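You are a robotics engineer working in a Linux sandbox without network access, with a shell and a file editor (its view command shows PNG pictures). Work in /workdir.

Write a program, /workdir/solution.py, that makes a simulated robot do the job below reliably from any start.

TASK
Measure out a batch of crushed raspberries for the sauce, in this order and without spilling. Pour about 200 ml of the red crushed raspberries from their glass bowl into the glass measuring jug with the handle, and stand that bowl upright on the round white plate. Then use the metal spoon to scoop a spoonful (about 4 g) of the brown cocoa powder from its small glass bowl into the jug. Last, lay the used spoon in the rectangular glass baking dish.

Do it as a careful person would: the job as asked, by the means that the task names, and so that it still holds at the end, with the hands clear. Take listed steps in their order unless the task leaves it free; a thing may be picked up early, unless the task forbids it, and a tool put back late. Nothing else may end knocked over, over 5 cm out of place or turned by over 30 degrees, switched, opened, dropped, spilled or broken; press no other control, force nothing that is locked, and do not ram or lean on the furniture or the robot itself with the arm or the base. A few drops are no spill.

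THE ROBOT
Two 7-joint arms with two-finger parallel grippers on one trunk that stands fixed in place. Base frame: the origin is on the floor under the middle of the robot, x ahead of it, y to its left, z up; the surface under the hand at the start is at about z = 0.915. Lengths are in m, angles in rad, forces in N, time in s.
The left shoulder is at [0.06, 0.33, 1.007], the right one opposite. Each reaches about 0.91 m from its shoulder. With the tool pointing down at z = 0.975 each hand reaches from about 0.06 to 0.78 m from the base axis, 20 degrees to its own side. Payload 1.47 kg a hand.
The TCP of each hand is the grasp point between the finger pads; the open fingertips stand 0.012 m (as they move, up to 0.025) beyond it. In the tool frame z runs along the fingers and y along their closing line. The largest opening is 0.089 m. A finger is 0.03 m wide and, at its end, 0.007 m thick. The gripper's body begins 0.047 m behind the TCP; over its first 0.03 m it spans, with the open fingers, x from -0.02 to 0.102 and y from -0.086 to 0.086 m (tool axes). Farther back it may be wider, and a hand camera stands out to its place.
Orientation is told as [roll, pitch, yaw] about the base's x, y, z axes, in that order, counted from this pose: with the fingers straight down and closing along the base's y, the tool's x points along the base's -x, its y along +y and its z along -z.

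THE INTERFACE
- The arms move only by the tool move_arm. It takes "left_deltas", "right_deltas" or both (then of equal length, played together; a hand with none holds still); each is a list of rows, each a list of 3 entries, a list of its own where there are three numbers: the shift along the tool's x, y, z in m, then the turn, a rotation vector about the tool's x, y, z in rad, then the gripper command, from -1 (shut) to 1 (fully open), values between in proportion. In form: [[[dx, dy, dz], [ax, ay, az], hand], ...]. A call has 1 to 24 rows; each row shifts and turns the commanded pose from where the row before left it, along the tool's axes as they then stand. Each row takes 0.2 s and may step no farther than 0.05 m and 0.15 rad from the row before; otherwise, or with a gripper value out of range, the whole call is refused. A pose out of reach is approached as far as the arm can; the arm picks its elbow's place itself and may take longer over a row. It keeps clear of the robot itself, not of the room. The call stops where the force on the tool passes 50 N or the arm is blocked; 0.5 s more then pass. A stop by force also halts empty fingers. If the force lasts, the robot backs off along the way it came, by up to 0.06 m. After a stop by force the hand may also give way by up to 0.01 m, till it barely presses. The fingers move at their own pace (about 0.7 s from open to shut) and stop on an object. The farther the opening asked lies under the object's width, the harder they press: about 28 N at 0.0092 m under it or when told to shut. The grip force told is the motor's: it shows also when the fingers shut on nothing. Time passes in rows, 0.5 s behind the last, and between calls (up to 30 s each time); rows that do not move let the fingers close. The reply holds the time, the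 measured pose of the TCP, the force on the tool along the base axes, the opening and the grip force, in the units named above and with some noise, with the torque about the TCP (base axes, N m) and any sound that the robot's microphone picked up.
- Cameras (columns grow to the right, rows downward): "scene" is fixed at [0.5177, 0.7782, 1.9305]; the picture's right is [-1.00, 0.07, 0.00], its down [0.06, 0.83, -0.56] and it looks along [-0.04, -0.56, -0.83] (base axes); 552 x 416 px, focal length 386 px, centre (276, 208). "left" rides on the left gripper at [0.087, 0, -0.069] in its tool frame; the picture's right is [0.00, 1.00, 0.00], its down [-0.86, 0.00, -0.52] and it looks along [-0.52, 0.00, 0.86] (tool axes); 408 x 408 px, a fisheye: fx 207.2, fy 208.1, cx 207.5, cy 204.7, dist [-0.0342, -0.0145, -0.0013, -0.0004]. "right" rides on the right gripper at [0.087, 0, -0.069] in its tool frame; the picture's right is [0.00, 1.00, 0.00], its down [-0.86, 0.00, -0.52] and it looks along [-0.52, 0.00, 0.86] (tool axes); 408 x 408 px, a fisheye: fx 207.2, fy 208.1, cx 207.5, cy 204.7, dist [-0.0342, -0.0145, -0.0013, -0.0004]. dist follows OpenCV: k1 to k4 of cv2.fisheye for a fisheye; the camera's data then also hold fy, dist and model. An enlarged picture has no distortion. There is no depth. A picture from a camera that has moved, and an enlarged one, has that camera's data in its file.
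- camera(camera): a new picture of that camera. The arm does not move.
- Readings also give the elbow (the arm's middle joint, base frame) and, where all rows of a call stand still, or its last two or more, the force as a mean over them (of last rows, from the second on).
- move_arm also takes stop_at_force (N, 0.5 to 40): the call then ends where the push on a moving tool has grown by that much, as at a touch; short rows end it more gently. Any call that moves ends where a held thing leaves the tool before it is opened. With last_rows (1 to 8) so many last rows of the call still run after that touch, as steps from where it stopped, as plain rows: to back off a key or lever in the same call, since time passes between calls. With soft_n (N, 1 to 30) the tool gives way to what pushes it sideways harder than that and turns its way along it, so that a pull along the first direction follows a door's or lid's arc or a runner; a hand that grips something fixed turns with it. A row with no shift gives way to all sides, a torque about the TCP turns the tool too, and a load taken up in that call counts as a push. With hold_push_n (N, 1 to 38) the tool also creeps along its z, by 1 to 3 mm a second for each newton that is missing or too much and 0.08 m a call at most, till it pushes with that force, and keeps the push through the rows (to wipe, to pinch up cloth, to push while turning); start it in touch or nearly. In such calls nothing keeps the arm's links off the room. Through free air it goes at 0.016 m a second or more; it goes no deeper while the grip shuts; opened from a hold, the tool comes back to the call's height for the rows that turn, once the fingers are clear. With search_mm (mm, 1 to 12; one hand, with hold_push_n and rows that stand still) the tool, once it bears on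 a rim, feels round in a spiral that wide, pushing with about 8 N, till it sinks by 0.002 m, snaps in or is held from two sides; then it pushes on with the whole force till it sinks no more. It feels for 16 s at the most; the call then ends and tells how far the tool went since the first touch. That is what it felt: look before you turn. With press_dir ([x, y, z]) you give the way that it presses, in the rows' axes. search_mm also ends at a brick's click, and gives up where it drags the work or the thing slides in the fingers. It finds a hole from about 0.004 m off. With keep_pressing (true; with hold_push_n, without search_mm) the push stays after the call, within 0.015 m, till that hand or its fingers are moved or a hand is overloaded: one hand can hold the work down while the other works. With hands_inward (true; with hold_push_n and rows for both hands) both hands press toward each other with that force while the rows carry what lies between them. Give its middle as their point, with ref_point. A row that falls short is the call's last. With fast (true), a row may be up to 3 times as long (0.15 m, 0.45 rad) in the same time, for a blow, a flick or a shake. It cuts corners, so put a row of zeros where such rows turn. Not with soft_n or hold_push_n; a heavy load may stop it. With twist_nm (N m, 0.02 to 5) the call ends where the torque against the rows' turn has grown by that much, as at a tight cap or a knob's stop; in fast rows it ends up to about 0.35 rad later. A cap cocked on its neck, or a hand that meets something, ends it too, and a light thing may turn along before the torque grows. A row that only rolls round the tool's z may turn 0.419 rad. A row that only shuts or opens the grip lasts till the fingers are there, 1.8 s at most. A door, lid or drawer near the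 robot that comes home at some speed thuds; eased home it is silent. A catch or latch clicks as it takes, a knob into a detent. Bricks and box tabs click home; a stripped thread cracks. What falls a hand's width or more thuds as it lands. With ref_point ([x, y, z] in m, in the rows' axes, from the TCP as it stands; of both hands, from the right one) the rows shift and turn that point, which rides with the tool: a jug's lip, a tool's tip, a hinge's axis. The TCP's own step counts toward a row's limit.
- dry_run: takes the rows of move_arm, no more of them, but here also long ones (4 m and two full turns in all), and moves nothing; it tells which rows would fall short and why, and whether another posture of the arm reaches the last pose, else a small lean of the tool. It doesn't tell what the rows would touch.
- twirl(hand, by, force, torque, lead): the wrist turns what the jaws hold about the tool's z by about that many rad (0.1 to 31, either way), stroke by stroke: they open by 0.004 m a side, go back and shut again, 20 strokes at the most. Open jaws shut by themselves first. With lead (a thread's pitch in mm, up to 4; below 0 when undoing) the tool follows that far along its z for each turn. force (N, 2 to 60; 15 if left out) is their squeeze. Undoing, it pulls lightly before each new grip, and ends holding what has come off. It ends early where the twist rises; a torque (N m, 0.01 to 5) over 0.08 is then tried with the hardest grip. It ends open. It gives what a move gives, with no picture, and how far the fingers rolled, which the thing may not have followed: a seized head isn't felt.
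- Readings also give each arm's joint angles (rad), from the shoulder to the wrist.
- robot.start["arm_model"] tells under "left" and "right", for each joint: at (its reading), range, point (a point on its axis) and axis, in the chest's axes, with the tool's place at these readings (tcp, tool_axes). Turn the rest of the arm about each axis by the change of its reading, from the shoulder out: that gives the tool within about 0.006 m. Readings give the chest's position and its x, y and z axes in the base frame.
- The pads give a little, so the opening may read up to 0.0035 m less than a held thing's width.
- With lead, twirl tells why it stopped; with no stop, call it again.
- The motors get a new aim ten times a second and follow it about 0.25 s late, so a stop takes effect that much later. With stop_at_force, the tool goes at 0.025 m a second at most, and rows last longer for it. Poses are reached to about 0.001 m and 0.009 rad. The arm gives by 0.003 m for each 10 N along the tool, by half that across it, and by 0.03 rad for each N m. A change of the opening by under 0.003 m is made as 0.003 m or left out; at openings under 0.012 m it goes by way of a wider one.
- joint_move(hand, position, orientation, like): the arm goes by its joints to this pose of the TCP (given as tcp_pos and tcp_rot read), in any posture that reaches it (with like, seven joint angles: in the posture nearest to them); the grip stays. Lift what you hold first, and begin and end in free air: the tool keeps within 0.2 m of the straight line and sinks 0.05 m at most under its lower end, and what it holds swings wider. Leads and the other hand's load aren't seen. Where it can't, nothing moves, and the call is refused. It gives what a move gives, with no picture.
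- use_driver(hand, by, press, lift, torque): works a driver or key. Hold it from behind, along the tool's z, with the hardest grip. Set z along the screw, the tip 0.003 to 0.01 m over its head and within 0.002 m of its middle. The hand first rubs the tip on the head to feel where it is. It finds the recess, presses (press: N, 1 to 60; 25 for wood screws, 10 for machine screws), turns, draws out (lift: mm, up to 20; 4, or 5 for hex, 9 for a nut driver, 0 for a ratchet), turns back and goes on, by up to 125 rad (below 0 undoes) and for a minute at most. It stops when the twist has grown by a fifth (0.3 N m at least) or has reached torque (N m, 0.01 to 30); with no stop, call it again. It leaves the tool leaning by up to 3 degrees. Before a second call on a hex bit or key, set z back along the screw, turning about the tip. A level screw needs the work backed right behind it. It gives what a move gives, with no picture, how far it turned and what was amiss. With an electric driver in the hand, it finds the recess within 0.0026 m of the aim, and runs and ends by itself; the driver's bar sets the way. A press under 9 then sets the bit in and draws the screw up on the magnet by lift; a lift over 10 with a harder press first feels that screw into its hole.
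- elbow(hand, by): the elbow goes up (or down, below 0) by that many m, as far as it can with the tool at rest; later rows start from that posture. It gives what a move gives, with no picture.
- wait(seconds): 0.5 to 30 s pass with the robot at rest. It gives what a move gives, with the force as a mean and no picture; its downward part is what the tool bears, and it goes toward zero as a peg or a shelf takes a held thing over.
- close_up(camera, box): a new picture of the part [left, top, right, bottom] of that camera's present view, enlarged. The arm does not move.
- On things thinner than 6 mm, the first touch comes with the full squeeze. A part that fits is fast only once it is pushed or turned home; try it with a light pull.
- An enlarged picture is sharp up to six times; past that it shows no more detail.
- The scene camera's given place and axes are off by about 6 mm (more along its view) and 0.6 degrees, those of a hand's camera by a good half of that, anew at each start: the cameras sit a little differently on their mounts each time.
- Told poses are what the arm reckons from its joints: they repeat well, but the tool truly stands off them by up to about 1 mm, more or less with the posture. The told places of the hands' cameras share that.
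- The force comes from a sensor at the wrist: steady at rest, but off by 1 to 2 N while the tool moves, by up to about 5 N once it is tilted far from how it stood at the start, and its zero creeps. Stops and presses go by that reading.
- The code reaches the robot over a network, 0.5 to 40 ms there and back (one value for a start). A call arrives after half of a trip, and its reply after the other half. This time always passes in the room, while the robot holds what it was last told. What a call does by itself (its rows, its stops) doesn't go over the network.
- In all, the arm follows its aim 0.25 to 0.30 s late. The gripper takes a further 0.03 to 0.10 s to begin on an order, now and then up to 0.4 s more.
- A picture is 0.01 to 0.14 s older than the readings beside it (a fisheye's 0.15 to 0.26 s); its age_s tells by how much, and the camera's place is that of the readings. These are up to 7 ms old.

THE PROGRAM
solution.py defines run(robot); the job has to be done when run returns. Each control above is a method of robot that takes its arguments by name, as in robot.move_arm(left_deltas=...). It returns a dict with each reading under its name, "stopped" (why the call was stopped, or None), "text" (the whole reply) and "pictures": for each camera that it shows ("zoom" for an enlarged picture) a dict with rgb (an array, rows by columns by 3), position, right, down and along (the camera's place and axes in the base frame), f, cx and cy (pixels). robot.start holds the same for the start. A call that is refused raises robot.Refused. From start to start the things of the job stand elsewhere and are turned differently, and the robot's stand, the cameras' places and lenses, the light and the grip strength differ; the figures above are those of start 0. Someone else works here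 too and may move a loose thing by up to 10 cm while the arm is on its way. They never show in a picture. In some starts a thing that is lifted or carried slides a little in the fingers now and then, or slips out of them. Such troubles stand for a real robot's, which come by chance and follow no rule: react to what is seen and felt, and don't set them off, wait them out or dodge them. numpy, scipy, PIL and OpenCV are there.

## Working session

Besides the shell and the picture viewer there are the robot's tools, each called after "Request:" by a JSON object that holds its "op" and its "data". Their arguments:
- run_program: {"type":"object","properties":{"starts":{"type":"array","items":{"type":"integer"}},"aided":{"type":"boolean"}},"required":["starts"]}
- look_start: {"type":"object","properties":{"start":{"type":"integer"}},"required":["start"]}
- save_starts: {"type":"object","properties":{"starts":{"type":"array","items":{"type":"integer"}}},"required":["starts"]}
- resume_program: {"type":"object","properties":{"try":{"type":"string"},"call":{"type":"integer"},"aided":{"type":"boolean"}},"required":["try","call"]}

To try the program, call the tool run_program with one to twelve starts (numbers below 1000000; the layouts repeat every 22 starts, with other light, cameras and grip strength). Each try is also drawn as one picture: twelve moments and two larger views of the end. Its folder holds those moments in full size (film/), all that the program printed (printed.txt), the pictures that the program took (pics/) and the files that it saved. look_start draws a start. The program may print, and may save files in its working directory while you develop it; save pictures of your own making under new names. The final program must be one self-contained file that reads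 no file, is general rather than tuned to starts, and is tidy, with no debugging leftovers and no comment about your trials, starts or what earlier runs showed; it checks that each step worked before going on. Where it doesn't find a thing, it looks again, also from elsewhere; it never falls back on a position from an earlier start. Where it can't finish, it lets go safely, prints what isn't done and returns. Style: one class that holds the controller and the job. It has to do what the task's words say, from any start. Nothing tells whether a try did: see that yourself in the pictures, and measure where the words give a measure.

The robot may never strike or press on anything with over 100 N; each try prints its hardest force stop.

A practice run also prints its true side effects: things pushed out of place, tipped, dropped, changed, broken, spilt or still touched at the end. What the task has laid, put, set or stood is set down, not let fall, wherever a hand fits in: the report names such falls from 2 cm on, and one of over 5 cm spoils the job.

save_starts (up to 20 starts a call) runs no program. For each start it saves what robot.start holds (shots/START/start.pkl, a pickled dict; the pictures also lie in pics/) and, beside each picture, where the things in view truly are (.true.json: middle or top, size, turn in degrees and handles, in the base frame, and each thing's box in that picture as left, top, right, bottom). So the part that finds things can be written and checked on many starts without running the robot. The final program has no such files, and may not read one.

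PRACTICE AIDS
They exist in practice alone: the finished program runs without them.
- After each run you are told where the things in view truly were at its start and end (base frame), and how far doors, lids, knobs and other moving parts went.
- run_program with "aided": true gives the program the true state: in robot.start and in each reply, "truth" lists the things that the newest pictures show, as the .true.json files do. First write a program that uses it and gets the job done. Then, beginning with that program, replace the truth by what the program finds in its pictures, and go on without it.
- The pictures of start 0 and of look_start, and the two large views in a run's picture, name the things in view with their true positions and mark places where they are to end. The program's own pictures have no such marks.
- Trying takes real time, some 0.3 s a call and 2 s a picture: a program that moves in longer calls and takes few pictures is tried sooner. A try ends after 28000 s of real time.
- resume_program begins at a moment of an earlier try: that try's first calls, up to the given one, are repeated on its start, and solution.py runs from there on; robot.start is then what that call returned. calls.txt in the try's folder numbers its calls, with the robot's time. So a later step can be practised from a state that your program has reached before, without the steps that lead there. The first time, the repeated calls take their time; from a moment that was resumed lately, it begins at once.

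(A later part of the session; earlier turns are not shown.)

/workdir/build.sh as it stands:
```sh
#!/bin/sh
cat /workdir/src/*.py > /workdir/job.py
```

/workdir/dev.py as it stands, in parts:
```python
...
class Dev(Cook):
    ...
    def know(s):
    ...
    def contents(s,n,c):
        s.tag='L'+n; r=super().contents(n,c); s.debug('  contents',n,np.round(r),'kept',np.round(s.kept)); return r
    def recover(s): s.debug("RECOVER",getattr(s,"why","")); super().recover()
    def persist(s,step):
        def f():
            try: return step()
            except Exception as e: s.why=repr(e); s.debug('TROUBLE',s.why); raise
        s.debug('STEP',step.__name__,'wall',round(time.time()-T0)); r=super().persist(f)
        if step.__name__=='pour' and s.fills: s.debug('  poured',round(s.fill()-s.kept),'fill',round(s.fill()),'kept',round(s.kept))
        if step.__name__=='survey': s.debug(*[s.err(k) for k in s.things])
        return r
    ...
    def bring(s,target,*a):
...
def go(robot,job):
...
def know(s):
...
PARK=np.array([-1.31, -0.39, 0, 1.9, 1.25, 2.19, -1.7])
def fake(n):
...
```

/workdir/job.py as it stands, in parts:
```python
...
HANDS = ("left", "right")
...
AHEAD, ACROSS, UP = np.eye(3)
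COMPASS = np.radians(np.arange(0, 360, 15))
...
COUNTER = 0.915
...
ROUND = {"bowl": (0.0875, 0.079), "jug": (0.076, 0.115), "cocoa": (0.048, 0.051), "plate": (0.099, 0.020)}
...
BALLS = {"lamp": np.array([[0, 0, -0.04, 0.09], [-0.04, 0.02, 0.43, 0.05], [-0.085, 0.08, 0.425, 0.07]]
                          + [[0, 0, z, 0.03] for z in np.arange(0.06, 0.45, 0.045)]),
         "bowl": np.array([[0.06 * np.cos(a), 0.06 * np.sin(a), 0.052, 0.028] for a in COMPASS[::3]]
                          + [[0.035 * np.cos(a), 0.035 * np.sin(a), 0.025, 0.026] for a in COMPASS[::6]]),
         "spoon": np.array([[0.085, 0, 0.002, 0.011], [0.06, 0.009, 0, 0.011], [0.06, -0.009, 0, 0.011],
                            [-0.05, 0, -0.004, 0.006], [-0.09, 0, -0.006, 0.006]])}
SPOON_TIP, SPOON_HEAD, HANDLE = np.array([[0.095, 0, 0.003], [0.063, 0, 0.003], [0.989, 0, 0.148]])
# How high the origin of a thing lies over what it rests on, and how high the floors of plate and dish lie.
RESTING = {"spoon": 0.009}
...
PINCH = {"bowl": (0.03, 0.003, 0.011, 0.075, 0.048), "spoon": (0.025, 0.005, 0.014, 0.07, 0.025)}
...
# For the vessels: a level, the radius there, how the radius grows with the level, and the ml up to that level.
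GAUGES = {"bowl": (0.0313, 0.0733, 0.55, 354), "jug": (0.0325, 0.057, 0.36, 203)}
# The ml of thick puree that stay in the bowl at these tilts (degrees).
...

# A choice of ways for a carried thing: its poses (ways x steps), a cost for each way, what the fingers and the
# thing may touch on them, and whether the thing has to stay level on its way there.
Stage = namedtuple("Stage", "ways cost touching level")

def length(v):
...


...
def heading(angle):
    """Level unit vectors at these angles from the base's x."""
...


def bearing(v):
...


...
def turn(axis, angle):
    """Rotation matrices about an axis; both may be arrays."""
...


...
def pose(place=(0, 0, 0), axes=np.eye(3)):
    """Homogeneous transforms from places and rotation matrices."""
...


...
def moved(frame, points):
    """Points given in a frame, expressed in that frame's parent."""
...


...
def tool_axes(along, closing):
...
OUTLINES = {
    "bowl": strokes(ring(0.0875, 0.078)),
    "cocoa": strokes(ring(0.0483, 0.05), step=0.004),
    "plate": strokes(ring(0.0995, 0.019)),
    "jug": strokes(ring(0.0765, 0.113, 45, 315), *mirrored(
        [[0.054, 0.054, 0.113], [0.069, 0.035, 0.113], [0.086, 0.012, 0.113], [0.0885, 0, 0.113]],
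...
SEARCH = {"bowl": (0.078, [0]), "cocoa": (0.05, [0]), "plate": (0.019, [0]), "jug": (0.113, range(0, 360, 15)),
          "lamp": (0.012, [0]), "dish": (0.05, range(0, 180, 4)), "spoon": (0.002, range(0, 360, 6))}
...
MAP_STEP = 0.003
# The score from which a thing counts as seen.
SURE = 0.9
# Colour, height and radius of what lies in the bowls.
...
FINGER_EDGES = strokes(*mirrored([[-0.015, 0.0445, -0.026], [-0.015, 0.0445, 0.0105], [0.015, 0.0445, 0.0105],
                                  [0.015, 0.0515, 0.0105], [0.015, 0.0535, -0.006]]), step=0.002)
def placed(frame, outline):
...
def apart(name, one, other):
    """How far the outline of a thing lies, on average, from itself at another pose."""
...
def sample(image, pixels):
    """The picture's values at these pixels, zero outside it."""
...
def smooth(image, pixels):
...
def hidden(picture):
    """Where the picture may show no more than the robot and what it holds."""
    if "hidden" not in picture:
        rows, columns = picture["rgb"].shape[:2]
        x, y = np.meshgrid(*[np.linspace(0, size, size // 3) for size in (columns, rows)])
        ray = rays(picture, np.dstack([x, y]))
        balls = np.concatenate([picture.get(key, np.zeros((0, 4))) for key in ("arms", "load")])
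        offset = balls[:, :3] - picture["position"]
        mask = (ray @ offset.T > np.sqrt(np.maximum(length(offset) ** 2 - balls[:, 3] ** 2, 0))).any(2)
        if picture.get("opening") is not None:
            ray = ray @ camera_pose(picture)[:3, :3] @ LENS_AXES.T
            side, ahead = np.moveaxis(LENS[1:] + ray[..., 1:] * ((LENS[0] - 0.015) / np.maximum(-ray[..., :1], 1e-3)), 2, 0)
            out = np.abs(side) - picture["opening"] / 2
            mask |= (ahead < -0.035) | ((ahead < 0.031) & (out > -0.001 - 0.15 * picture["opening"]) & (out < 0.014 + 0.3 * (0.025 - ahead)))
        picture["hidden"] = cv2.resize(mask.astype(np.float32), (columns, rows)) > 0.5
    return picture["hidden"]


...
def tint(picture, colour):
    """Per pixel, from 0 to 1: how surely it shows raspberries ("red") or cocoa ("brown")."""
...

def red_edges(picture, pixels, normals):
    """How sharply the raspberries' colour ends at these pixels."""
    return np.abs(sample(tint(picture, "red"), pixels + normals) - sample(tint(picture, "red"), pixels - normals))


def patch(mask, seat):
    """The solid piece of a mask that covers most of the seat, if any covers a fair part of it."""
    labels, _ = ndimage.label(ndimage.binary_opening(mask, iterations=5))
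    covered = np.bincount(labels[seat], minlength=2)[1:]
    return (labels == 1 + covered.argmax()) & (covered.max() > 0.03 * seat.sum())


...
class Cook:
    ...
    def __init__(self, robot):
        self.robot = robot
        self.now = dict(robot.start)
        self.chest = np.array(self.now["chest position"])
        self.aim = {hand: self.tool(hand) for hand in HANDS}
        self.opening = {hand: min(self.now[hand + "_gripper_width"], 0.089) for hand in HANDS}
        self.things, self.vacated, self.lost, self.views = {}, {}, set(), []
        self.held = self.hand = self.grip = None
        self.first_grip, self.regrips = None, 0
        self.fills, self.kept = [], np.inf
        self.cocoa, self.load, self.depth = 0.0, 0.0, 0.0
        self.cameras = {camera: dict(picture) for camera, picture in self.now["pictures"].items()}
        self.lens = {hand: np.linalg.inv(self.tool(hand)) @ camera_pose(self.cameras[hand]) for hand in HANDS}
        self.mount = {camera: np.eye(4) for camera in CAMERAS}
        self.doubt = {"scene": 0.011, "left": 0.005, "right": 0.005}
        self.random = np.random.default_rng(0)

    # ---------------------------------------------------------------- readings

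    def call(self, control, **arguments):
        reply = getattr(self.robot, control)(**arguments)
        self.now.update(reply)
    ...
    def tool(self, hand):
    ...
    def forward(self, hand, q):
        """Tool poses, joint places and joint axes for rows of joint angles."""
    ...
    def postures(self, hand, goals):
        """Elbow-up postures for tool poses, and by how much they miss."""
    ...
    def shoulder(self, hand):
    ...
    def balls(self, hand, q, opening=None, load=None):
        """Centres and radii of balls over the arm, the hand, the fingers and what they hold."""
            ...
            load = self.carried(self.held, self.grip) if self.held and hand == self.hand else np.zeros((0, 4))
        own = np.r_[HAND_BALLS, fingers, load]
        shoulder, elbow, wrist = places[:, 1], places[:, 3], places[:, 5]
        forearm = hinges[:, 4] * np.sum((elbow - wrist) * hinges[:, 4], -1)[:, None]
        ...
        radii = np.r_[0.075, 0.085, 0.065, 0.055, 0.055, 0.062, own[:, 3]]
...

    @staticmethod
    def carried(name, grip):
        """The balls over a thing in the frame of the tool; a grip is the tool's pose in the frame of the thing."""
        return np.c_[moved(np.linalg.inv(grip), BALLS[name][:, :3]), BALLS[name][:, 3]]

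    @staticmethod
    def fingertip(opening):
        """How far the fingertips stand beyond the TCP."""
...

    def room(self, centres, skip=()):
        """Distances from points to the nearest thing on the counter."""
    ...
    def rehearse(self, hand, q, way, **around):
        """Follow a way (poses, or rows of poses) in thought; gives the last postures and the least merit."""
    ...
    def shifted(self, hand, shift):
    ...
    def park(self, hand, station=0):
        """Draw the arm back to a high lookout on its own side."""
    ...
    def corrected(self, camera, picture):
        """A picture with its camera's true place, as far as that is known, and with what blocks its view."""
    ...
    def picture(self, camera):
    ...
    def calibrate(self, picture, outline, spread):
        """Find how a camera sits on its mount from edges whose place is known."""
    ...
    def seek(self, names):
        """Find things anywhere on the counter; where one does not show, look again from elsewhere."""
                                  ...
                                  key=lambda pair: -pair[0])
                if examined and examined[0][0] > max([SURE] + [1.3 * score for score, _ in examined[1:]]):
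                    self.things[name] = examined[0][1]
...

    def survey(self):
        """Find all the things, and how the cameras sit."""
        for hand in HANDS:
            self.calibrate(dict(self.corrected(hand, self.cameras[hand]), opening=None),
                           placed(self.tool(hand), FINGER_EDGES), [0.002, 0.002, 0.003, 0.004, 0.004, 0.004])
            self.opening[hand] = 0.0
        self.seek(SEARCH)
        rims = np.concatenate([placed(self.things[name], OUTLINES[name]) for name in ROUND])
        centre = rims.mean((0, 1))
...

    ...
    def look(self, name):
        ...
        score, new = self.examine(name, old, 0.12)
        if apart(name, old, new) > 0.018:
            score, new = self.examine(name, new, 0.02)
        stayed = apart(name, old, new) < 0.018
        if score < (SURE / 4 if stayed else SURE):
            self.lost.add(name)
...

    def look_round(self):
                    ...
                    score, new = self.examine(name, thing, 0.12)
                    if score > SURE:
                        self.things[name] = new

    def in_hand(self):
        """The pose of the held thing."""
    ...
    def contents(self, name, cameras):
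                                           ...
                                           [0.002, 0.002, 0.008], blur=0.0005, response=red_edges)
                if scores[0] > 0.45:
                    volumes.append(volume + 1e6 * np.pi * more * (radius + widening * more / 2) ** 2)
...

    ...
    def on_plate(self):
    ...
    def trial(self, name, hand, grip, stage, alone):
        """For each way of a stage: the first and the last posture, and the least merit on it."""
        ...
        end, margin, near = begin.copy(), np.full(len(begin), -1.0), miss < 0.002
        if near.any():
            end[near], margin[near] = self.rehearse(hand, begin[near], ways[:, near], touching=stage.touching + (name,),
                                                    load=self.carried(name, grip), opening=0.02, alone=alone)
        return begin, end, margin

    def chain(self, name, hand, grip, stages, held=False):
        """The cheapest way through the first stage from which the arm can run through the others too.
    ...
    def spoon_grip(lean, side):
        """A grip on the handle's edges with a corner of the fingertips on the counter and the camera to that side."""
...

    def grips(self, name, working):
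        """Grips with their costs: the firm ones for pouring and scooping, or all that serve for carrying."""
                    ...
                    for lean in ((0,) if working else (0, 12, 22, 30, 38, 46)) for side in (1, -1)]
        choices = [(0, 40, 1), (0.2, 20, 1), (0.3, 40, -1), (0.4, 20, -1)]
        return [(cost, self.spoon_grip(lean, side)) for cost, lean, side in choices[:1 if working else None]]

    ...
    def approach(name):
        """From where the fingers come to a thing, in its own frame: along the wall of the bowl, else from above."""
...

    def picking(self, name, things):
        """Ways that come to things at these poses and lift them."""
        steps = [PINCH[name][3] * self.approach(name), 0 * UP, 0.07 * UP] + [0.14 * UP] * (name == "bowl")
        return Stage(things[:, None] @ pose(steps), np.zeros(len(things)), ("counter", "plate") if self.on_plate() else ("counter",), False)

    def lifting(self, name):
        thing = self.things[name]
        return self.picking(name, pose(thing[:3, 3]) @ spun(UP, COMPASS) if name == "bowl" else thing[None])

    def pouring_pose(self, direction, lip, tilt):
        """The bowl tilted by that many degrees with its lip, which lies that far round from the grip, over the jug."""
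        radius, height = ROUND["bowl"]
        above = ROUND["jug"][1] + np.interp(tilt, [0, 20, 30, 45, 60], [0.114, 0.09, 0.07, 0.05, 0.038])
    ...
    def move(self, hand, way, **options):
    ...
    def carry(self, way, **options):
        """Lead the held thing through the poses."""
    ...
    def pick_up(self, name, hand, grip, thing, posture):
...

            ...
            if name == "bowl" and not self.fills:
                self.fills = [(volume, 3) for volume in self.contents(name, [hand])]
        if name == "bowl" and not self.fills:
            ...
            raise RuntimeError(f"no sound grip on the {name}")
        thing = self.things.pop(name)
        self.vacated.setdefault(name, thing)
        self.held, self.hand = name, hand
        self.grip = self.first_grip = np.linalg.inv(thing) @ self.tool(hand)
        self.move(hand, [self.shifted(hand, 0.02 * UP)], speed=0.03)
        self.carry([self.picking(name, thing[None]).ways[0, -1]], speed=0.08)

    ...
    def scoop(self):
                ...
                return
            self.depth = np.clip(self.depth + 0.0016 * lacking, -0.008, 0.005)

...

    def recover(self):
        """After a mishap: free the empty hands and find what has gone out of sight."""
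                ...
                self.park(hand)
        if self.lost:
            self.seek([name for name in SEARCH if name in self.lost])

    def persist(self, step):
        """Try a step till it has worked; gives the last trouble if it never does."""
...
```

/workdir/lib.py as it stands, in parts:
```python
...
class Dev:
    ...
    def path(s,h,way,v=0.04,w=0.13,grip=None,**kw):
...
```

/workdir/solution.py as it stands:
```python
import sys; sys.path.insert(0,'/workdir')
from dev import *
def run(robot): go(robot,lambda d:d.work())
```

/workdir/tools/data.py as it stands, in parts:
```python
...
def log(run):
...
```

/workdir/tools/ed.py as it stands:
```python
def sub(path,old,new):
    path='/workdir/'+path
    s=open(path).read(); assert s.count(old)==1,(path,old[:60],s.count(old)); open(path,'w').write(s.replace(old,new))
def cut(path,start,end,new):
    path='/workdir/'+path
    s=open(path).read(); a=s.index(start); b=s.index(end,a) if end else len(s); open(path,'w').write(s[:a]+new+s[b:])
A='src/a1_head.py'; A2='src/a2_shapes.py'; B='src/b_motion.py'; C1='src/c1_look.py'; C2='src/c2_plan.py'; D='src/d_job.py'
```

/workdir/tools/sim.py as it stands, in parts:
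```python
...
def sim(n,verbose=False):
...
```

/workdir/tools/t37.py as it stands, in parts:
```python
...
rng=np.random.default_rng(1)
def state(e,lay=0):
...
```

```bash
cd /workdir/tools; python3 - <<'E'
from ed import *
cut(A2,'def red_edges','def patch','''def red_edges(picture, pixels, normals):
    """How sharply the green light changes at these pixels, where they border on raspberries."""
    green = smooth(picture["rgb"][..., 1].astype(np.float32), 0.6)
    step = np.abs(sample(green, pixels + normals) - sample(green, pixels - normals)) / np.quantile(green, 0.8)
    return step * sample(cv2.dilate(tint(picture, "red"), np.ones((5, 5))), pixels)


''')
sub(C1,'if scores[0] > 0.45:','if scores[0] > 0.12:')
sub(A,'(0.0313, 0.0733, 0.55, 354), "jug": (0.0325, 0.057, 0.36, 203)','(0.0313, 0.0733, 0.55, 351), "jug": (0.0325, 0.057, 0.36, 206)')
sub(D,'[(volume, 3) for','[(volume, 6) for')
sub(A2,'''# The score from which a thing counts as seen.
SURE = 0.9''','''# The score from which a thing counts as seen at a new place, and where it was before.
SURE, LIKELY = {name: 0.55 if name == "spoon" else 0.9 for name in SEARCH}, 0.22''')
sub(C1,'max([SURE] + [1.3','max([SURE[name]] + [1.3')
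sub(C1,'''        if apart(name, old, new) > 0.018:
            score, new''','''        if name in ROUND and length((new - old)[:3, 3]) < 0.018:
            new[:3, :3] = old[:3, :3]
        if apart(name, old, new) > 0.018:
            score, new''')
sub(C1,'(SURE / 4 if stayed else SURE)','(LIKELY if stayed else SURE[name])')
sub(C1,'if score > SURE:','if score > SURE[name]:')
sub(C1,'''        """Find all the things, and how the cameras sit."""
        for hand in HANDS:
            self.calibrate(dict(self.corrected(hand, self.cameras[hand]), opening=None),
                           placed(self.tool(hand), FINGER_EDGES), [0.002, 0.002, 0.003, 0.004, 0.004, 0.004])
            self.opening[hand] = 0.0
        self.seek(SEARCH)
''','''        """Find all the things, and how the scene camera sits."""
        self.seek([name for name in SEARCH if name not in self.things])
''')
sub(B,'''        self.random = np.random.default_rng(0)
''','''        self.random = np.random.default_rng(0)
        for hand in HANDS:
            self.calibrate(dict(self.corrected(hand, self.cameras[hand]), opening=None),
                           placed(self.tool(hand), FINGER_EDGES), [0.002, 0.002, 0.003, 0.004, 0.004, 0.004])
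            self.opening[hand] = 0.0
''')
sub(D,'''    def recover(self):''','''    def step_back(self):
        """Lift the held thing and draw it toward the shoulder, so that it hides nothing."""
        thing = self.in_hand()
        places = [*thing[:2, 3], COUNTER + 0.24] + 0.2 * heading(COMPASS)
        ways = pose(places, turn(UP, bearing(thing[:3, 0])))[:, None]
        stage = Stage(ways, 10 * length(places - self.shoulder(self.hand)), (), True)
        if self.chain(self.held, self.hand, self.grip, [stage], True):
            self.bring(None, lambda: stage)

    def recover(self):''')
sub(D,'''        if self.lost:
            self.seek(''','''        if self.lost:
            if self.held:
                self.step_back()
            self.seek(''')
E
cd ..; sed -i 's/round(s.fill()-s.kept)/np.round(s.fill()-s.kept)/; s/round(s.kept))/np.round(s.kept))/; s/np.np.round/np.round/g' dev.py; grep -n "poured'" dev.py; ./build.sh; cd tools; cat > t73.py <<'E'
from t37 import *
L=log('037_start341'); e=L[-1]; d=state(e,11)
for h in HANDS: d.now[h+'_joint angles']=PARK; d.opening[h]=0.0; d.aim[h]=d.forward(h,PARK)[0][0]
print({k:(v[:2,3].round(3).tolist(),round(np.degrees(bearing(v[:3,0])))) for k,v in d.things.items()})
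for x in (0.015,0,-0.02,-0.04):
  for side in (1,-1):
    print(x,side,[(lean,[round(float(d.trial('spoon',h,pose([x,0,0])@d.spoon_grip(lean,side),d.lifting('spoon'),True)[2][0]),3) for h in HANDS]) for lean in (0,20,40,55,65)])
g=d.spoon_grip(40,1); T=d.things['spoon']@g; q,miss=d.postures('right',T[None]); c,r=d.balls('right',q,0.02,d.carried('spoon',g)); print(miss,q,(d.room(c)-r).round(3))
E
python3 t73.py
```

```text
86:        if step.__name__=='pour' and s.fills: s.debug('  poured',np.round(s.fill()-s.kept),'fill',round(s.fill()),'kept',np.round(s.kept))
{'cocoa': ([0.689, -0.2], 0), 'plate': ([0.915, -0.016], 0), 'jug': ([0.533, -0.145], 91), 'lamp': ([0.844, -0.534], 8), 'dish': ([0.584, 0.413], 97), 'bowl': ([0.898, -0.025], -120), 'spoon': ([0.604, -0.302], 105)}
0.015 1 [(0, [-1.0, -0.032]), (20, [-1.0, -0.001]), (40, [-1.0, -0.001]), (55, [-1.0, -0.001]), (65, [-1.0, -0.001])]
0.015 -1 [(0, [-1.0, -0.001]), (20, [-1.0, -0.01]), (40, [-0.035, -0.035]), (55, [-0.051, -0.051]), (65, [-0.068, -0.068])]
0 1 [(0, [-1.0, -0.017]), (20, [-1.0, -0.001]), (40, [-1.0, -0.001]), (55, [-1.0, -0.001]), (65, [-1.0, -0.001])]
0 -1 [(0, [-1.0, -0.001]), (20, [-1.0, -0.001]), (40, [-1.0, -0.033]), (55, [-0.044, -0.042]), (65, [-0.068, -0.068])]
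-0.02 1 [(0, [-1.0, -0.001]), (20, [-1.0, -0.001]), (40, [-1.0, -0.001]), (55, [-1.0, -0.001]), (65, [-1.0, -0.001])]
-0.02 -1 [(0, [-1.0, -0.001]), (20, [-1.0, -0.001]), (40, [-1.0, -0.022]), (55, [-0.051, -0.042]), (65, [-0.068, -0.068])]
-0.04 1 [(0, [-1.0, -0.001]), (20, [-1.0, -0.001]), (40, [-1.0, -0.001]), (55, [-1.0, -0.001]), (65, [-1.0, -0.001])]
-0.04 -1 [(0, [-1.0, -0.001]), (20, [-1.0, -0.001]), (40, [-1.0, -0.006]), (55, [-0.074, -0.035]), (65, [-0.07, -0.053])]
[0.] [[-0.2413  0.5377  0.0006  1.4548  0.5964  1.5424 -2.2183]] [[ 0.289  0.264  0.251  0.211  0.156  0.111  0.086  0.089  0.096  0.095  0.084  0.1    0.113  0.147  0.042  0.094  0.133  0.135  0.092  0.06   0.049  0.066  0.081  0.074  0.065  0.075  0.076 -0.001
   0.008  0.025  0.098  0.135]]
```

```bash
cd /workdir/tools; python3 - <<'E'
from ed import *
sub(A,'''# A choice of ways for a carried thing: its poses (ways x steps), a cost for each way, what the fingers and the
# thing may touch on them, and whether the thing has to stay level on its way there.
Stage = namedtuple("Stage", "ways cost touching level")''','''# A choice of ways for a carried thing: its poses (ways x steps), a cost for each way, what the fingers and the
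# thing may touch on them, whether the thing has to stay level on its way there, and whether it needs room itself.
Stage = namedtuple("Stage", "ways cost touching level laden", defaults=[True])''')
sub(C2,'''        if near.any():
            end[near], margin[near] = self.rehearse(hand, begin[near], ways[:, near], touching=stage.touching + (name,),
                                                    load=self.carried(name, grip), opening=0.02, alone=alone)''','''        load = self.carried(name, grip) if stage.laden else NO_BALLS
        if near.any():
            end[near], margin[near] = self.rehearse(hand, begin[near], ways[:, near], touching=stage.touching + (name,),
                                                    load=load, opening=0.02, alone=alone)''')
sub(A,'SPOON_TIP, SPOON_HEAD, HANDLE =','NO_BALLS = np.zeros((0, 4))\nSPOON_TIP, SPOON_HEAD, HANDLE =')
import re
for f in (A2,B,C1):
    s=open('/workdir/'+f).read(); open('/workdir/'+f,'w').write(s.replace('np.zeros((0, 4))','NO_BALLS'))
cut(C2,'    def picking','    def lifting','''    def picking(self, name, things):
        """Ways that come to things at these poses, draw them clear of what stands close by and lift them."""
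        shifts = np.concatenate([[0 * UP], 0.02 * heading(COMPASS[::2]), 0.04 * heading(COMPASS[::2])])
        balls = moved(things, BALLS[name][:, :3])[:, None] + shifts[:, None] + 0.015 * UP
        gaps = (self.room(balls, (name, "plate") if name == "bowl" else ()) - BALLS[name][:, 3]).min(2)
        clear = pose(shifts[np.argmax(np.minimum(gaps, 0.01), 1)]) @ things
        steps = [things @ pose(PINCH[name][3] * self.approach(name)), things] + [
            pose(height * UP) @ clear for height in (0.015, 0.07) + (0.14,) * (name == "bowl")]
        touching = ("counter", "plate") if self.on_plate() else ("counter",)
        return Stage(np.stack(steps, 1), np.zeros(len(things)), touching, False, laden=False)

''')
sub(D,'''        self.move(hand, [self.shifted(hand, 0.02 * UP)], speed=0.03)
        self.carry([self.picking(name, thing[None]).ways[0, -1]], speed=0.08)''','''        self.carry([pose(0.006 * UP) @ thing, lift[2]], speed=0.03)
        self.carry(lift[3:], speed=0.08)''')
sub(D,'''        thing = self.things.pop(name)
''','''        lift = self.picking(name, self.things[name][None]).ways[0]
        thing = self.things.pop(name)
''')
E
cd ..; ./build.sh; cd tools; cat > t74.py <<'E'
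from t37 import *
FOOT=dict(jug=0.05,cocoa=0.035,plate=0.09,lamp=0.07)
def free(d,S):
    pts=moved(S,np.array([[x,0,0] for x in np.linspace(-0.095,0.095,12)]+[[0.06,0.02,0],[0.06,-0.02,0]]))
    for k,r in FOOT.items():
        if length((pts-d.things[k][:3,3])[:,:2]).min()<r: return False
    return True
grips=[(x,lean,side) for x in (0,-0.03,0.025) for side in (1,-1) for lean in (40,20,0,55)]
res=[]
for n in range(21):
    d=fake(n); d.things['bowl']=pose(d.things['plate'][:3,3]+0.006*UP); S0=d.things.pop('spoon')
    Ss=[]
    while len(Ss)<60:
        S=pose(heading(rng.uniform(0,6.3))*rng.uniform(0.04,0.1))@S0
        if free(d,S): Ss.append(S)
    st=d.picking('spoon',np.array(Ss))
    m=np.array([np.max([d.trial('spoon',h,pose([x,0,0])@d.spoon_grip(lean,side),st,True)[2] for h in HANDS],0) for x,lean,side in grips])
    res.append(m); base=[i for i,g in enumerate(grips) if g[0]==0 and g[1] in(20,40)]
    print(n,(m[base].max(0)>0.005).mean().round(2),(m.max(0)>0.005).mean().round(2),(m.max(0)>0.0).mean().round(2),flush=True)
m=np.concatenate(res,1); ok=m>0.005; have=ok[base].any(0); print(have.mean())
for k in range(5):
    gain=(ok&~have).sum(1); i=gain.argmax(); have|=ok[i]; print(grips[i],gain[i],have.mean())
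E
time python3 t74.py
```

```text
0 1.0 1.0 1.0
1 1.0 1.0 1.0
2 1.0 1.0 1.0
3 0.98 1.0 1.0
4 1.0 1.0 1.0
5 1.0 1.0 1.0
6 1.0 1.0 1.0
7 1.0 1.0 1.0
8 1.0 1.0 1.0
9 1.0 1.0 1.0
10 0.97 1.0 1.0
11 0.67 0.97 0.97
12 1.0 1.0 1.0
13 0.72 0.87 0.9
14 1.0 1.0 1.0
15 1.0 1.0 1.0
16 1.0 1.0 1.0
17 0.67 0.8 0.87
18 1.0 1.0 1.0
19 1.0 1.0 1.0
20 0.98 0.98 0.98
0.9515873015873015
(-0.03, 0, -1) 24 0.9706349206349206
(0.025, 40, -1) 8 0.976984126984127
(-0.03, 40, 1) 2 0.9785714285714285
(0.025, 0, 1) 2 0.9801587301587301
(0, 0, -1) 1 0.9809523809523809
real	0m21.796s
user	0m21.803s
sys	0m0.144s
```

```bash
cd /workdir/tools; python3 - <<'E'
from ed import *
cut(C2,'    @staticmethod\n    def spoon_grip','    def grips','''    @staticmethod
    def spoon_grip(along, lean, side):
        """A grip on the handle's edges with a corner of the fingertips on the counter and the camera to that side."""
        axes = turn(UP, np.pi * (side < 0)) @ turn(ACROSS, -np.radians(lean)) @ tool_axes(-UP, -ACROSS)
        return pose([along, 0, -RESTING["spoon"]] - axes @ [-0.015, 0, 0.025], axes)

''')
cut(C2,'        choices = [(0, 40, 1)','    @staticmethod\n    def approach','''        choices = [(0, -0.018, 40, 1), (0.2, -0.018, 20, 1), (0.3, -0.018, 40, -1), (0.4, -0.018, 20, -1),
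                   (3, -0.048, 40, 1), (3, 0.007, 40, -1), (3.5, -0.048, 0, -1), (3.5, 0.007, 0, 1)]
        return [(cost, self.spoon_grip(*choice)) for cost, *choice in choices[:1 if working else None]]

''')
E
cd ..; ./build.sh; cd tools; cat > t75.py <<'E'
from sim import *
rng=np.random.default_rng(int(sys.argv[1]))
def overlap(d,name):
    T=d.things[name]; out=placed(T,OUTLINES[name]).reshape(-1,3)*[1,1,0]+(COUNTER+0.01)*UP
    return d.room(out,(name,)).min()<0.0 or (name!='spoon' and d.room(moved(d.things['spoon'],BALLS['spoon'][:,:3])).min()<0.005)
for n in range(21):
  for name in sys.argv[2:]:
    for k in range(50):
        d=sim(n); sh=heading(rng.uniform(0,6.3))*rng.uniform(0.05,0.1); d.things[name]=pose(sh)@d.things[name]
        if not overlap(d,name): break
    else: continue
    res=[]; t=time.process_time()
    for step in (d.pour,d.stand_bowl,d.add_cocoa,d.lay_spoon):
        r=d.persist(step)
        if r: res.append((step.__name__,r)); break
    print(n,name,sh[:2].round(3),d.things.get(name,np.eye(4))[:2,3].round(2),' '.join(d.picks),res,d.why,f"shorts {d.shorts} cpu {time.process_time()-t:.0f}",flush=True)
E
export OMP_NUM_THREADS=1 OPENBLAS_NUM_THREADS=1; (timeout 3000 python3 t75.py 1 jug cocoa spoon > /workdir/view/mc1.txt 2>&1 &) ; (timeout 3000 python3 t75.py 2 bowl plate dish > /workdir/view/mc2.txt 2>&1 &); sleep 240; cat /workdir/view/mc1.txt /workdir/view/mc2.txt
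```

```text
0 jug [-0.097 -0.008] [ 0.29 -0.04] bL sR sL tip0 []  shorts 0 cpu 8
0 cocoa [-0.027  0.066] [0.6  0.03] bL sR sL tip0 []  shorts 0 cpu 8
0 spoon [ 0.034 -0.062] [0.48 0.48] bL sR sL tip0 []  shorts 0 cpu 8
1 jug [-0.049 -0.016] [ 0.45 -0.19] bL sR sR tip0 []  shorts 0 cpu 5
1 cocoa [ 0.003 -0.077] [ 0.68 -0.24] bL sR sR tip0 []  shorts 0 cpu 5
1 spoon [-0.043  0.078] [0.56 0.34] bL sR tip0 []  shorts 0 cpu 3
2 jug [ 0.001 -0.064] [ 0.38 -0.16] bR sR tip0 []  shorts 0 cpu 6
2 cocoa [ 0.084 -0.019] [ 0.62 -0.14] bL sR tip0 []  shorts 0 cpu 5
2 spoon [-0.062 -0.017] [0.51 0.4 ] bL sR tip1 []  shorts 0 cpu 5
3 jug [-0.055 -0.006] [ 0.37 -0.06] bL sR sL tip0 []  shorts 0 cpu 8
3 cocoa [-0.063 -0.063] [ 0.52 -0.2 ] bL sR sR tip0 sL []  shorts 0 cpu 10
3 spoon [-0.072 -0.063] [0.61 0.4 ] bL sR sR tip0 sL []  shorts 0 cpu 10
4 jug [-0.051  0.013] [0.33 0.11] bL sR sL tip0 []  shorts 0 cpu 9
4 cocoa [-0.058 -0.072] [ 0.49 -0.  ] bL sR sL tip0 []  shorts 0 cpu 9
4 spoon [-0.052 -0.035] [0.45 0.55] bL sL sL tip0 []  shorts 0 cpu 8
5 jug [-0.087 -0.007] [ 0.47 -0.24] bR bR sR sR tip0 []  shorts 0 cpu 9
5 cocoa [0.054 0.073] [ 0.7  -0.32] bR bR sR tip0 []  shorts 0 cpu 7
5 spoon [-0.035 -0.082] [0.54 0.29] bR bR sR tip0 []  shorts 0 cpu 7
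6 jug [ 0.058 -0.073] [ 0.59 -0.22] bR bR [('add_cocoa', 'the place for the spoon is out of reach')] RuntimeError('the place for the spoon is out of reach') shorts 0 cpu 5
6 cocoa [ 0.053 -0.051] [ 0.75 -0.2 ] bR bR sR sR tip0 []  shorts 0 cpu 8
6 spoon [-0.008  0.05 ] [0.64 0.28] bR bR sR sR tip0 []  shorts 0 cpu 8
7 jug [-0.052 -0.069] [ 0.5  -0.31] bR bL sR sR tip0 []  shorts 0 cpu 9
7 cocoa [ 0.034 -0.055] [ 0.71 -0.12] bR bL sR sR tip0 []  shorts 0 cpu 9
7 spoon [0.017 0.08 ] [0.55 0.3 ] bR bL sR tip1 []  shorts 0 cpu 7
8 jug [ 0.035 -0.092] [ 0.48 -0.38] bR sR sR tip0 []  shorts 0 cpu 6
8 cocoa [0.043 0.06 ] [ 0.73 -0.19] bR sR tip0 []  shorts 0 cpu 5
8 spoon [ 0.057 -0.043] [0.49 0.37] bR sR tip0 []  shorts 0 cpu 5
9 jug [-0.043 -0.028] [ 0.49 -0.2 ] bL sR tip0 []  shorts 0 cpu 4
9 cocoa [-0.043 -0.086] [ 0.66 -0.27] bL sR tip0 []  shorts 0 cpu 4
9 spoon [ 0.045 -0.083] [0.6 0.3] bL sR tip0 []  shorts 0 cpu 4
10 jug [-0.047  0.046] [ 0.29 -0.43] bR sR sR tip0 []  shorts 0 cpu 6
10 cocoa [-0.021 -0.055] [ 0.43 -0.64] bR sR sR tip0 []  shorts 0 cpu 6
10 spoon [-0.04  0.03] [ 0.71 -0.21] bR sR sR tip0 []  shorts 0 cpu 6
11 jug [-0.063  0.058] [ 0.47 -0.09] bR bR sR sR tip0 []  shorts 0 cpu 8
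0 bowl [-0.005  0.065] [0.76 0.15] bL sR sL tip0 []  shorts 0 cpu 8
0 plate [ 0.022 -0.05 ] [0.78 0.1 ] bL sR sL tip0 []  shorts 0 cpu 8
0 dish [-0.069 -0.052] [0.41 0.43] bL sR tip0 []  shorts 0 cpu 5
1 bowl [0.02  0.049] [0.87 0.16] bL sR sR tip0 []  shorts 0 cpu 5
1 plate [-0.013  0.082] [0.87 0.24] bL sR sR tip0 []  shorts 0 cpu 5
1 dish [-0.053 -0.022] [0.49 0.36] bL sR sR tip0 []  shorts 0 cpu 5
2 bowl [-0.076  0.034] [0.75 0.01] bL sR tip1 []  shorts 0 cpu 5
2 plate [-0.073  0.038] [0.67 0.05] bL sR tip1 []  shorts 0 cpu 6
2 dish [ 0.083 -0.016] [0.64 0.37] bL sR sL tip1 []  shorts 0 cpu 8
3 bowl [-0.046  0.037] [0.75 0.04] bL sR sR tip0 sL []  shorts 0 cpu 10
3 plate [-0.043  0.062] [0.71 0.11] bL sR sR tip0 sL []  shorts 0 cpu 9
3 dish [ 0.07  -0.055] [0.68 0.34] bL sR sR tip0 sL []  shorts 0 cpu 10
4 bowl [-0.04   0.087] [0.76 0.26] bL sR sL tip0 []  shorts 0 cpu 9
4 plate [-0.083  0.015] [0.67 0.27] bL sR sL tip0 []  shorts 0 cpu 8
4 dish [0.043 0.035] [0.49 0.58] bL sR sL tip0 []  shorts 0 cpu 8
5 bowl [0.028 0.09 ] [ 0.84 -0.02] bR bR sR tip0 []  shorts 0 cpu 6
5 plate [-0.039 -0.084] [ 0.82 -0.1 ] bR sR tip0 []  shorts 0 cpu 4
5 dish [-0.043 -0.056] [0.5  0.24] bR bR sR tip0 []  shorts 0 cpu 7
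6 bowl [-0.079 -0.009] [ 0.87 -0.01] bR bR sR sR tip0 []  shorts 0 cpu 7
6 plate [ 0.047 -0.054] [ 0.93 -0.06] bR [('stand_bowl', 'the place for the bowl is out of reach')] RuntimeError('the place for the bowl is out of reach') shorts 0 cpu 5
6 dish [-0.06  -0.009] [0.58 0.28] bR bR sR sR tip0 []  shorts 0 cpu 8
7 bowl [0.042 0.031] [0.86 0.03] bR bL sR sR tip1 []  shorts 0 cpu 8
7 plate [-0.021 -0.07 ] [ 0.85 -0.04] bR sR sR tip1 []  shorts 0 cpu 5
7 dish [-0.074  0.065] [0.48 0.36] bR bL sR sR tip1 []  shorts 0 cpu 9
8 bowl [-0.073 -0.049] [0.81 0.  ] bR sR tip0 []  shorts 0 cpu 4
8 plate [-0.05   0.033] [0.76 0.03] bR sR tip0 []  shorts 0 cpu 4
8 dish [0.028 0.052] [0.52 0.42] bR sR tip0 []  shorts 0 cpu 5
9 bowl [-0.044 -0.034] [0.83 0.04] bL sR tip0 []  shorts 0 cpu 4
9 plate [0.091 0.011] [0.93 0.05] bR [('stand_bowl', 'the place for the bowl is out of reach')] RuntimeError('the place for the bowl is out of reach') shorts 0 cpu 5
9 dish [0.059 0.043] [0.66 0.34] bL sR tip0 []  shorts 0 cpu 4
10 bowl [0.063 0.017] [ 0.64 -0.52] bR sR sR tip0 []  shorts 0 cpu 6
10 plate [ 0.081 -0.038] [ 0.72 -0.55] bR sR sR tip0 []  shorts 0 cpu 6
10 dish [0.065 0.005] [ 0.77 -0.21] bR sR sR tip0 []  shorts 0 cpu 6
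11 bowl [0.091 0.006] [ 0.89 -0.03] bR bR sR sR tip0 []  shorts 0 cpu 7
11 plate [0.041 0.034] [0.95 0.01] bR [('stand_bowl', 'the place for the bowl is out of reach')] RuntimeError('the place for the bowl is out of reach') shorts 0 cpu 5
```

```bash
cd /workdir; for f in runs/03[1347]_*/debug.txt; do echo -n "$(echo $f | cut -c6-17) "; grep -h "spoonful" $f | awk '{printf "%s@%s ", $3, $5*1000}'; echo; done | grep "@"; ls -d runs/0[23]* | cut -c6-8 | uniq -c; cat runs/032*/solution.py | head -40
```

```text
034_start308 3.14@0 5.12@1.4 6.83@-0.4 4.14@-4.9 4.08@-4.9 0.0@-4.9 
034_start310 1.34@0 3.46@4.3 3.91@4.3 0.0@4.3 
034_start313 3.66@0 3.81@0 0.0@0 
034_start316 0.07@0 3.87@5 3.16@5 0.0@5 
034_start318 4.85@0 5.23@-1.4 5.12@-3.3 3.99@-5.1 4.03@-5.1 0.0@-5.1 
037_start331 5.48@0 5.25@-2.4 4.6@-4.4 4.57@-4.4 0.0@-4.4 
037_start333 5.81@0 8.83@-2.9 5.35@-8 6.23@-8 4.49@-8 4.46@-8 0.0@-8 
037_start336 7.44@0 3.95@-5.5 3.84@-5.5 0.0@-5.5 
037_start337 8.66@0 5.68@-7.5 4.62@-8 4.56@-8 0.0@-8 
037_start342 6.36@0 5.15@-3.8 3.08@-5.6 3.11@-5.6 0.0@-5.6 
037_start343 7.27@0 6.92@-5.2 5.34@-8 6.31@-8 4.58@-8 4.97@-8 0.0@-8 
037_start344 3.1@0 4.45@1.4 4.45@1.4 0.0@1.4 
037_start345 9.53@0 5.2@-8 4.05@-8 4.69@-8 0.0@-8 
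037_start347 3.65@0 3.71@0 0.0@0 
      2 020
      2 021
      2 022
      2 023
     11 024
      5 025
      2 026
      9 027
      8 028
      1 029
      3 030
     12 031
     12 032
     12 033
      6 034
      1 035
      1 036
     12 037
import sys; sys.path.insert(0,'/workdir')
from dev import *
def run(robot): go(robot,job)
TAIL=[[0.023, 0.014, 35],[0.031, 0.020, 27], [0.034, 0.032, 17], [0.034, 0.047, 7], [0.034, 0.064, 0], [0.034, 0.145, 0]]
PATHS=dict(base=[[-0.020, 0.085, 42], [-0.018, 0.040, 45], [-0.004, 0.017, 45], [0.010, 0.012, 42]]+TAIL,
           steep=[[-0.020, 0.085, 50], [-0.020, 0.035, 64], [-0.012, 0.015, 60], [0.008, 0.012, 44]]+TAIL)
def job(d):
    n=layout_of(d); key=int(abs(d.now['left_tcp_pos'][0])*1e4)
    kind,depth,dumps={2:('base',0.004,1),5:('base',0.004,3),8:('steep',0,1),9:('steep',0.003,1),12:('steep',0.003,3),14:('base',0.002,1),18:('steep',0.003,1),19:('steep',0,3),20:('base',0.004,1)}[n]
    for h in HANDS:
        d.calibrate(dict(d.corrected(h,d.cameras[h]),opening=None),placed(d.tool(h),FINGER_EDGES),[0.002,0.002,0.003,0.004,0.004,0.004]); d.opening[h]=0.0
    d.know(); d.debug('variant',n,kind,depth,dumps)
    for h in HANDS: d.park(h,1); d.views.append(d.picture(h))
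    for h in HANDS: d.park(h)
    d.know()
    def scooping():
        ahead,height,pitch=np.array(PATHS[kind]).T
        height=height-depth*np.array([0,0,1,1,1,0.7,0.3,0,0,0]); direction=COMPASS[:,None]
        tip=d.things["cocoa"][:3,3]+ahead[:,None]*heading(direction)+height[:,None]*UP
        cost=sum(3*np.cos(COMPASS-a)**2 for a in d.scoops)+np.zeros(24)
        return Stage(d.spoon_pose(tip,direction,SPOON_TIP,pitch),cost,("cocoa","counter"),False)
    def pics(t):
        d.tag=t
        for c in (d.hand,'scene'): d.enlarged(c,moved(d.in_hand(),SPOON_HEAD),0.05,0.0002)
    def scoop():
        d.hold_for("spoon",[scooping,d.tipping])
        i=d.bring("cocoa",scooping,[d.tipping])
        d.debug('scoop',kind,depth,i); d.tag='before'; d.enlarged(d.hand,moved(d.things['cocoa'],0.03*UP),0.07)
        way=scooping().ways[i]; d.scoops.append(COMPASS[i])
        d.carry(way[:4],speed=0.03,spin=0.35); d.debug('  low',d.true3('spoon'),d.now[d.hand+'_force'])
        d.carry(way[4:],speed=0.03,spin=0.35)
        d.debug('  scooped',d.true3('spoon'),d.err('cocoa')); d.look_in_hand(); pics('load')
        if len(d.scoops)>dumps:
            back=[d.spoon_pose(d.things['cocoa'][:3,3]+a*heading(COMPASS[i])+z*UP,COMPASS[i],SPOON_TIP,p) for a,z,p in ((0.02,0.08,10),(0.005,0.06,40),(-0.005,0.05,80))]
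            d.carry(back,speed=0.05,spin=0.5); d.call('wait',seconds=2); d.carry([back[1],back[0],way[-1]],speed=0.05,spin=0.6)
            d.look_in_hand(); pics('rest'); return
        J=d.things['jug']; spots=d.free_spots(0.05); spots=spots[np.argsort(length(spots[:,:3]-J[:3,3]))]
        ROUND['jug2']=(0.1,0.115); d.things['jug2']=J
        try:
            for spot in spots[:12]:
```

```bash
cd /workdir; tail -n +32 view/mc1.txt | grep -v "\[\]  shorts 0"; tail -n +35 view/mc2.txt | grep -v "\[\]  shorts 0"; wc -l view/mc?.txt; cd tools; python3 - <<'E'
from ed import *
sub(B,'self.cocoa, self.load, self.depth = 0.0, 0.0, 0.0','self.cocoa, self.load, self.depth = 0.0, 0.0, -0.003')
sub(D,'-0.008, 0.005)','-0.011, 0.005)')
E
cd ..; ./build.sh; cat > old/spoon_dev.py <<'E'
import sys; sys.path.insert(0,'/workdir')
from dev import *
def run(robot): go(robot,job)
def job(d):
    d.know()
    for h in HANDS: d.park(h,1); d.views.append(d.picture(h))
    for h in HANDS: d.park(h)
    d.know(); d.doubt['scene']=0.004
    d.look_round=lambda: None
    print(d.persist(d.scoop),d.load)
E
cp old/spoon_dev.py solution.py
```

```text
11 plate [0.041 0.034] [0.95 0.01] bR [('stand_bowl', 'the place for the bowl is out of reach')] RuntimeError('the place for the bowl is out of reach') shorts 0 cpu 5
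  40 view/mc1.txt
  41 view/mc2.txt
  81 total
```

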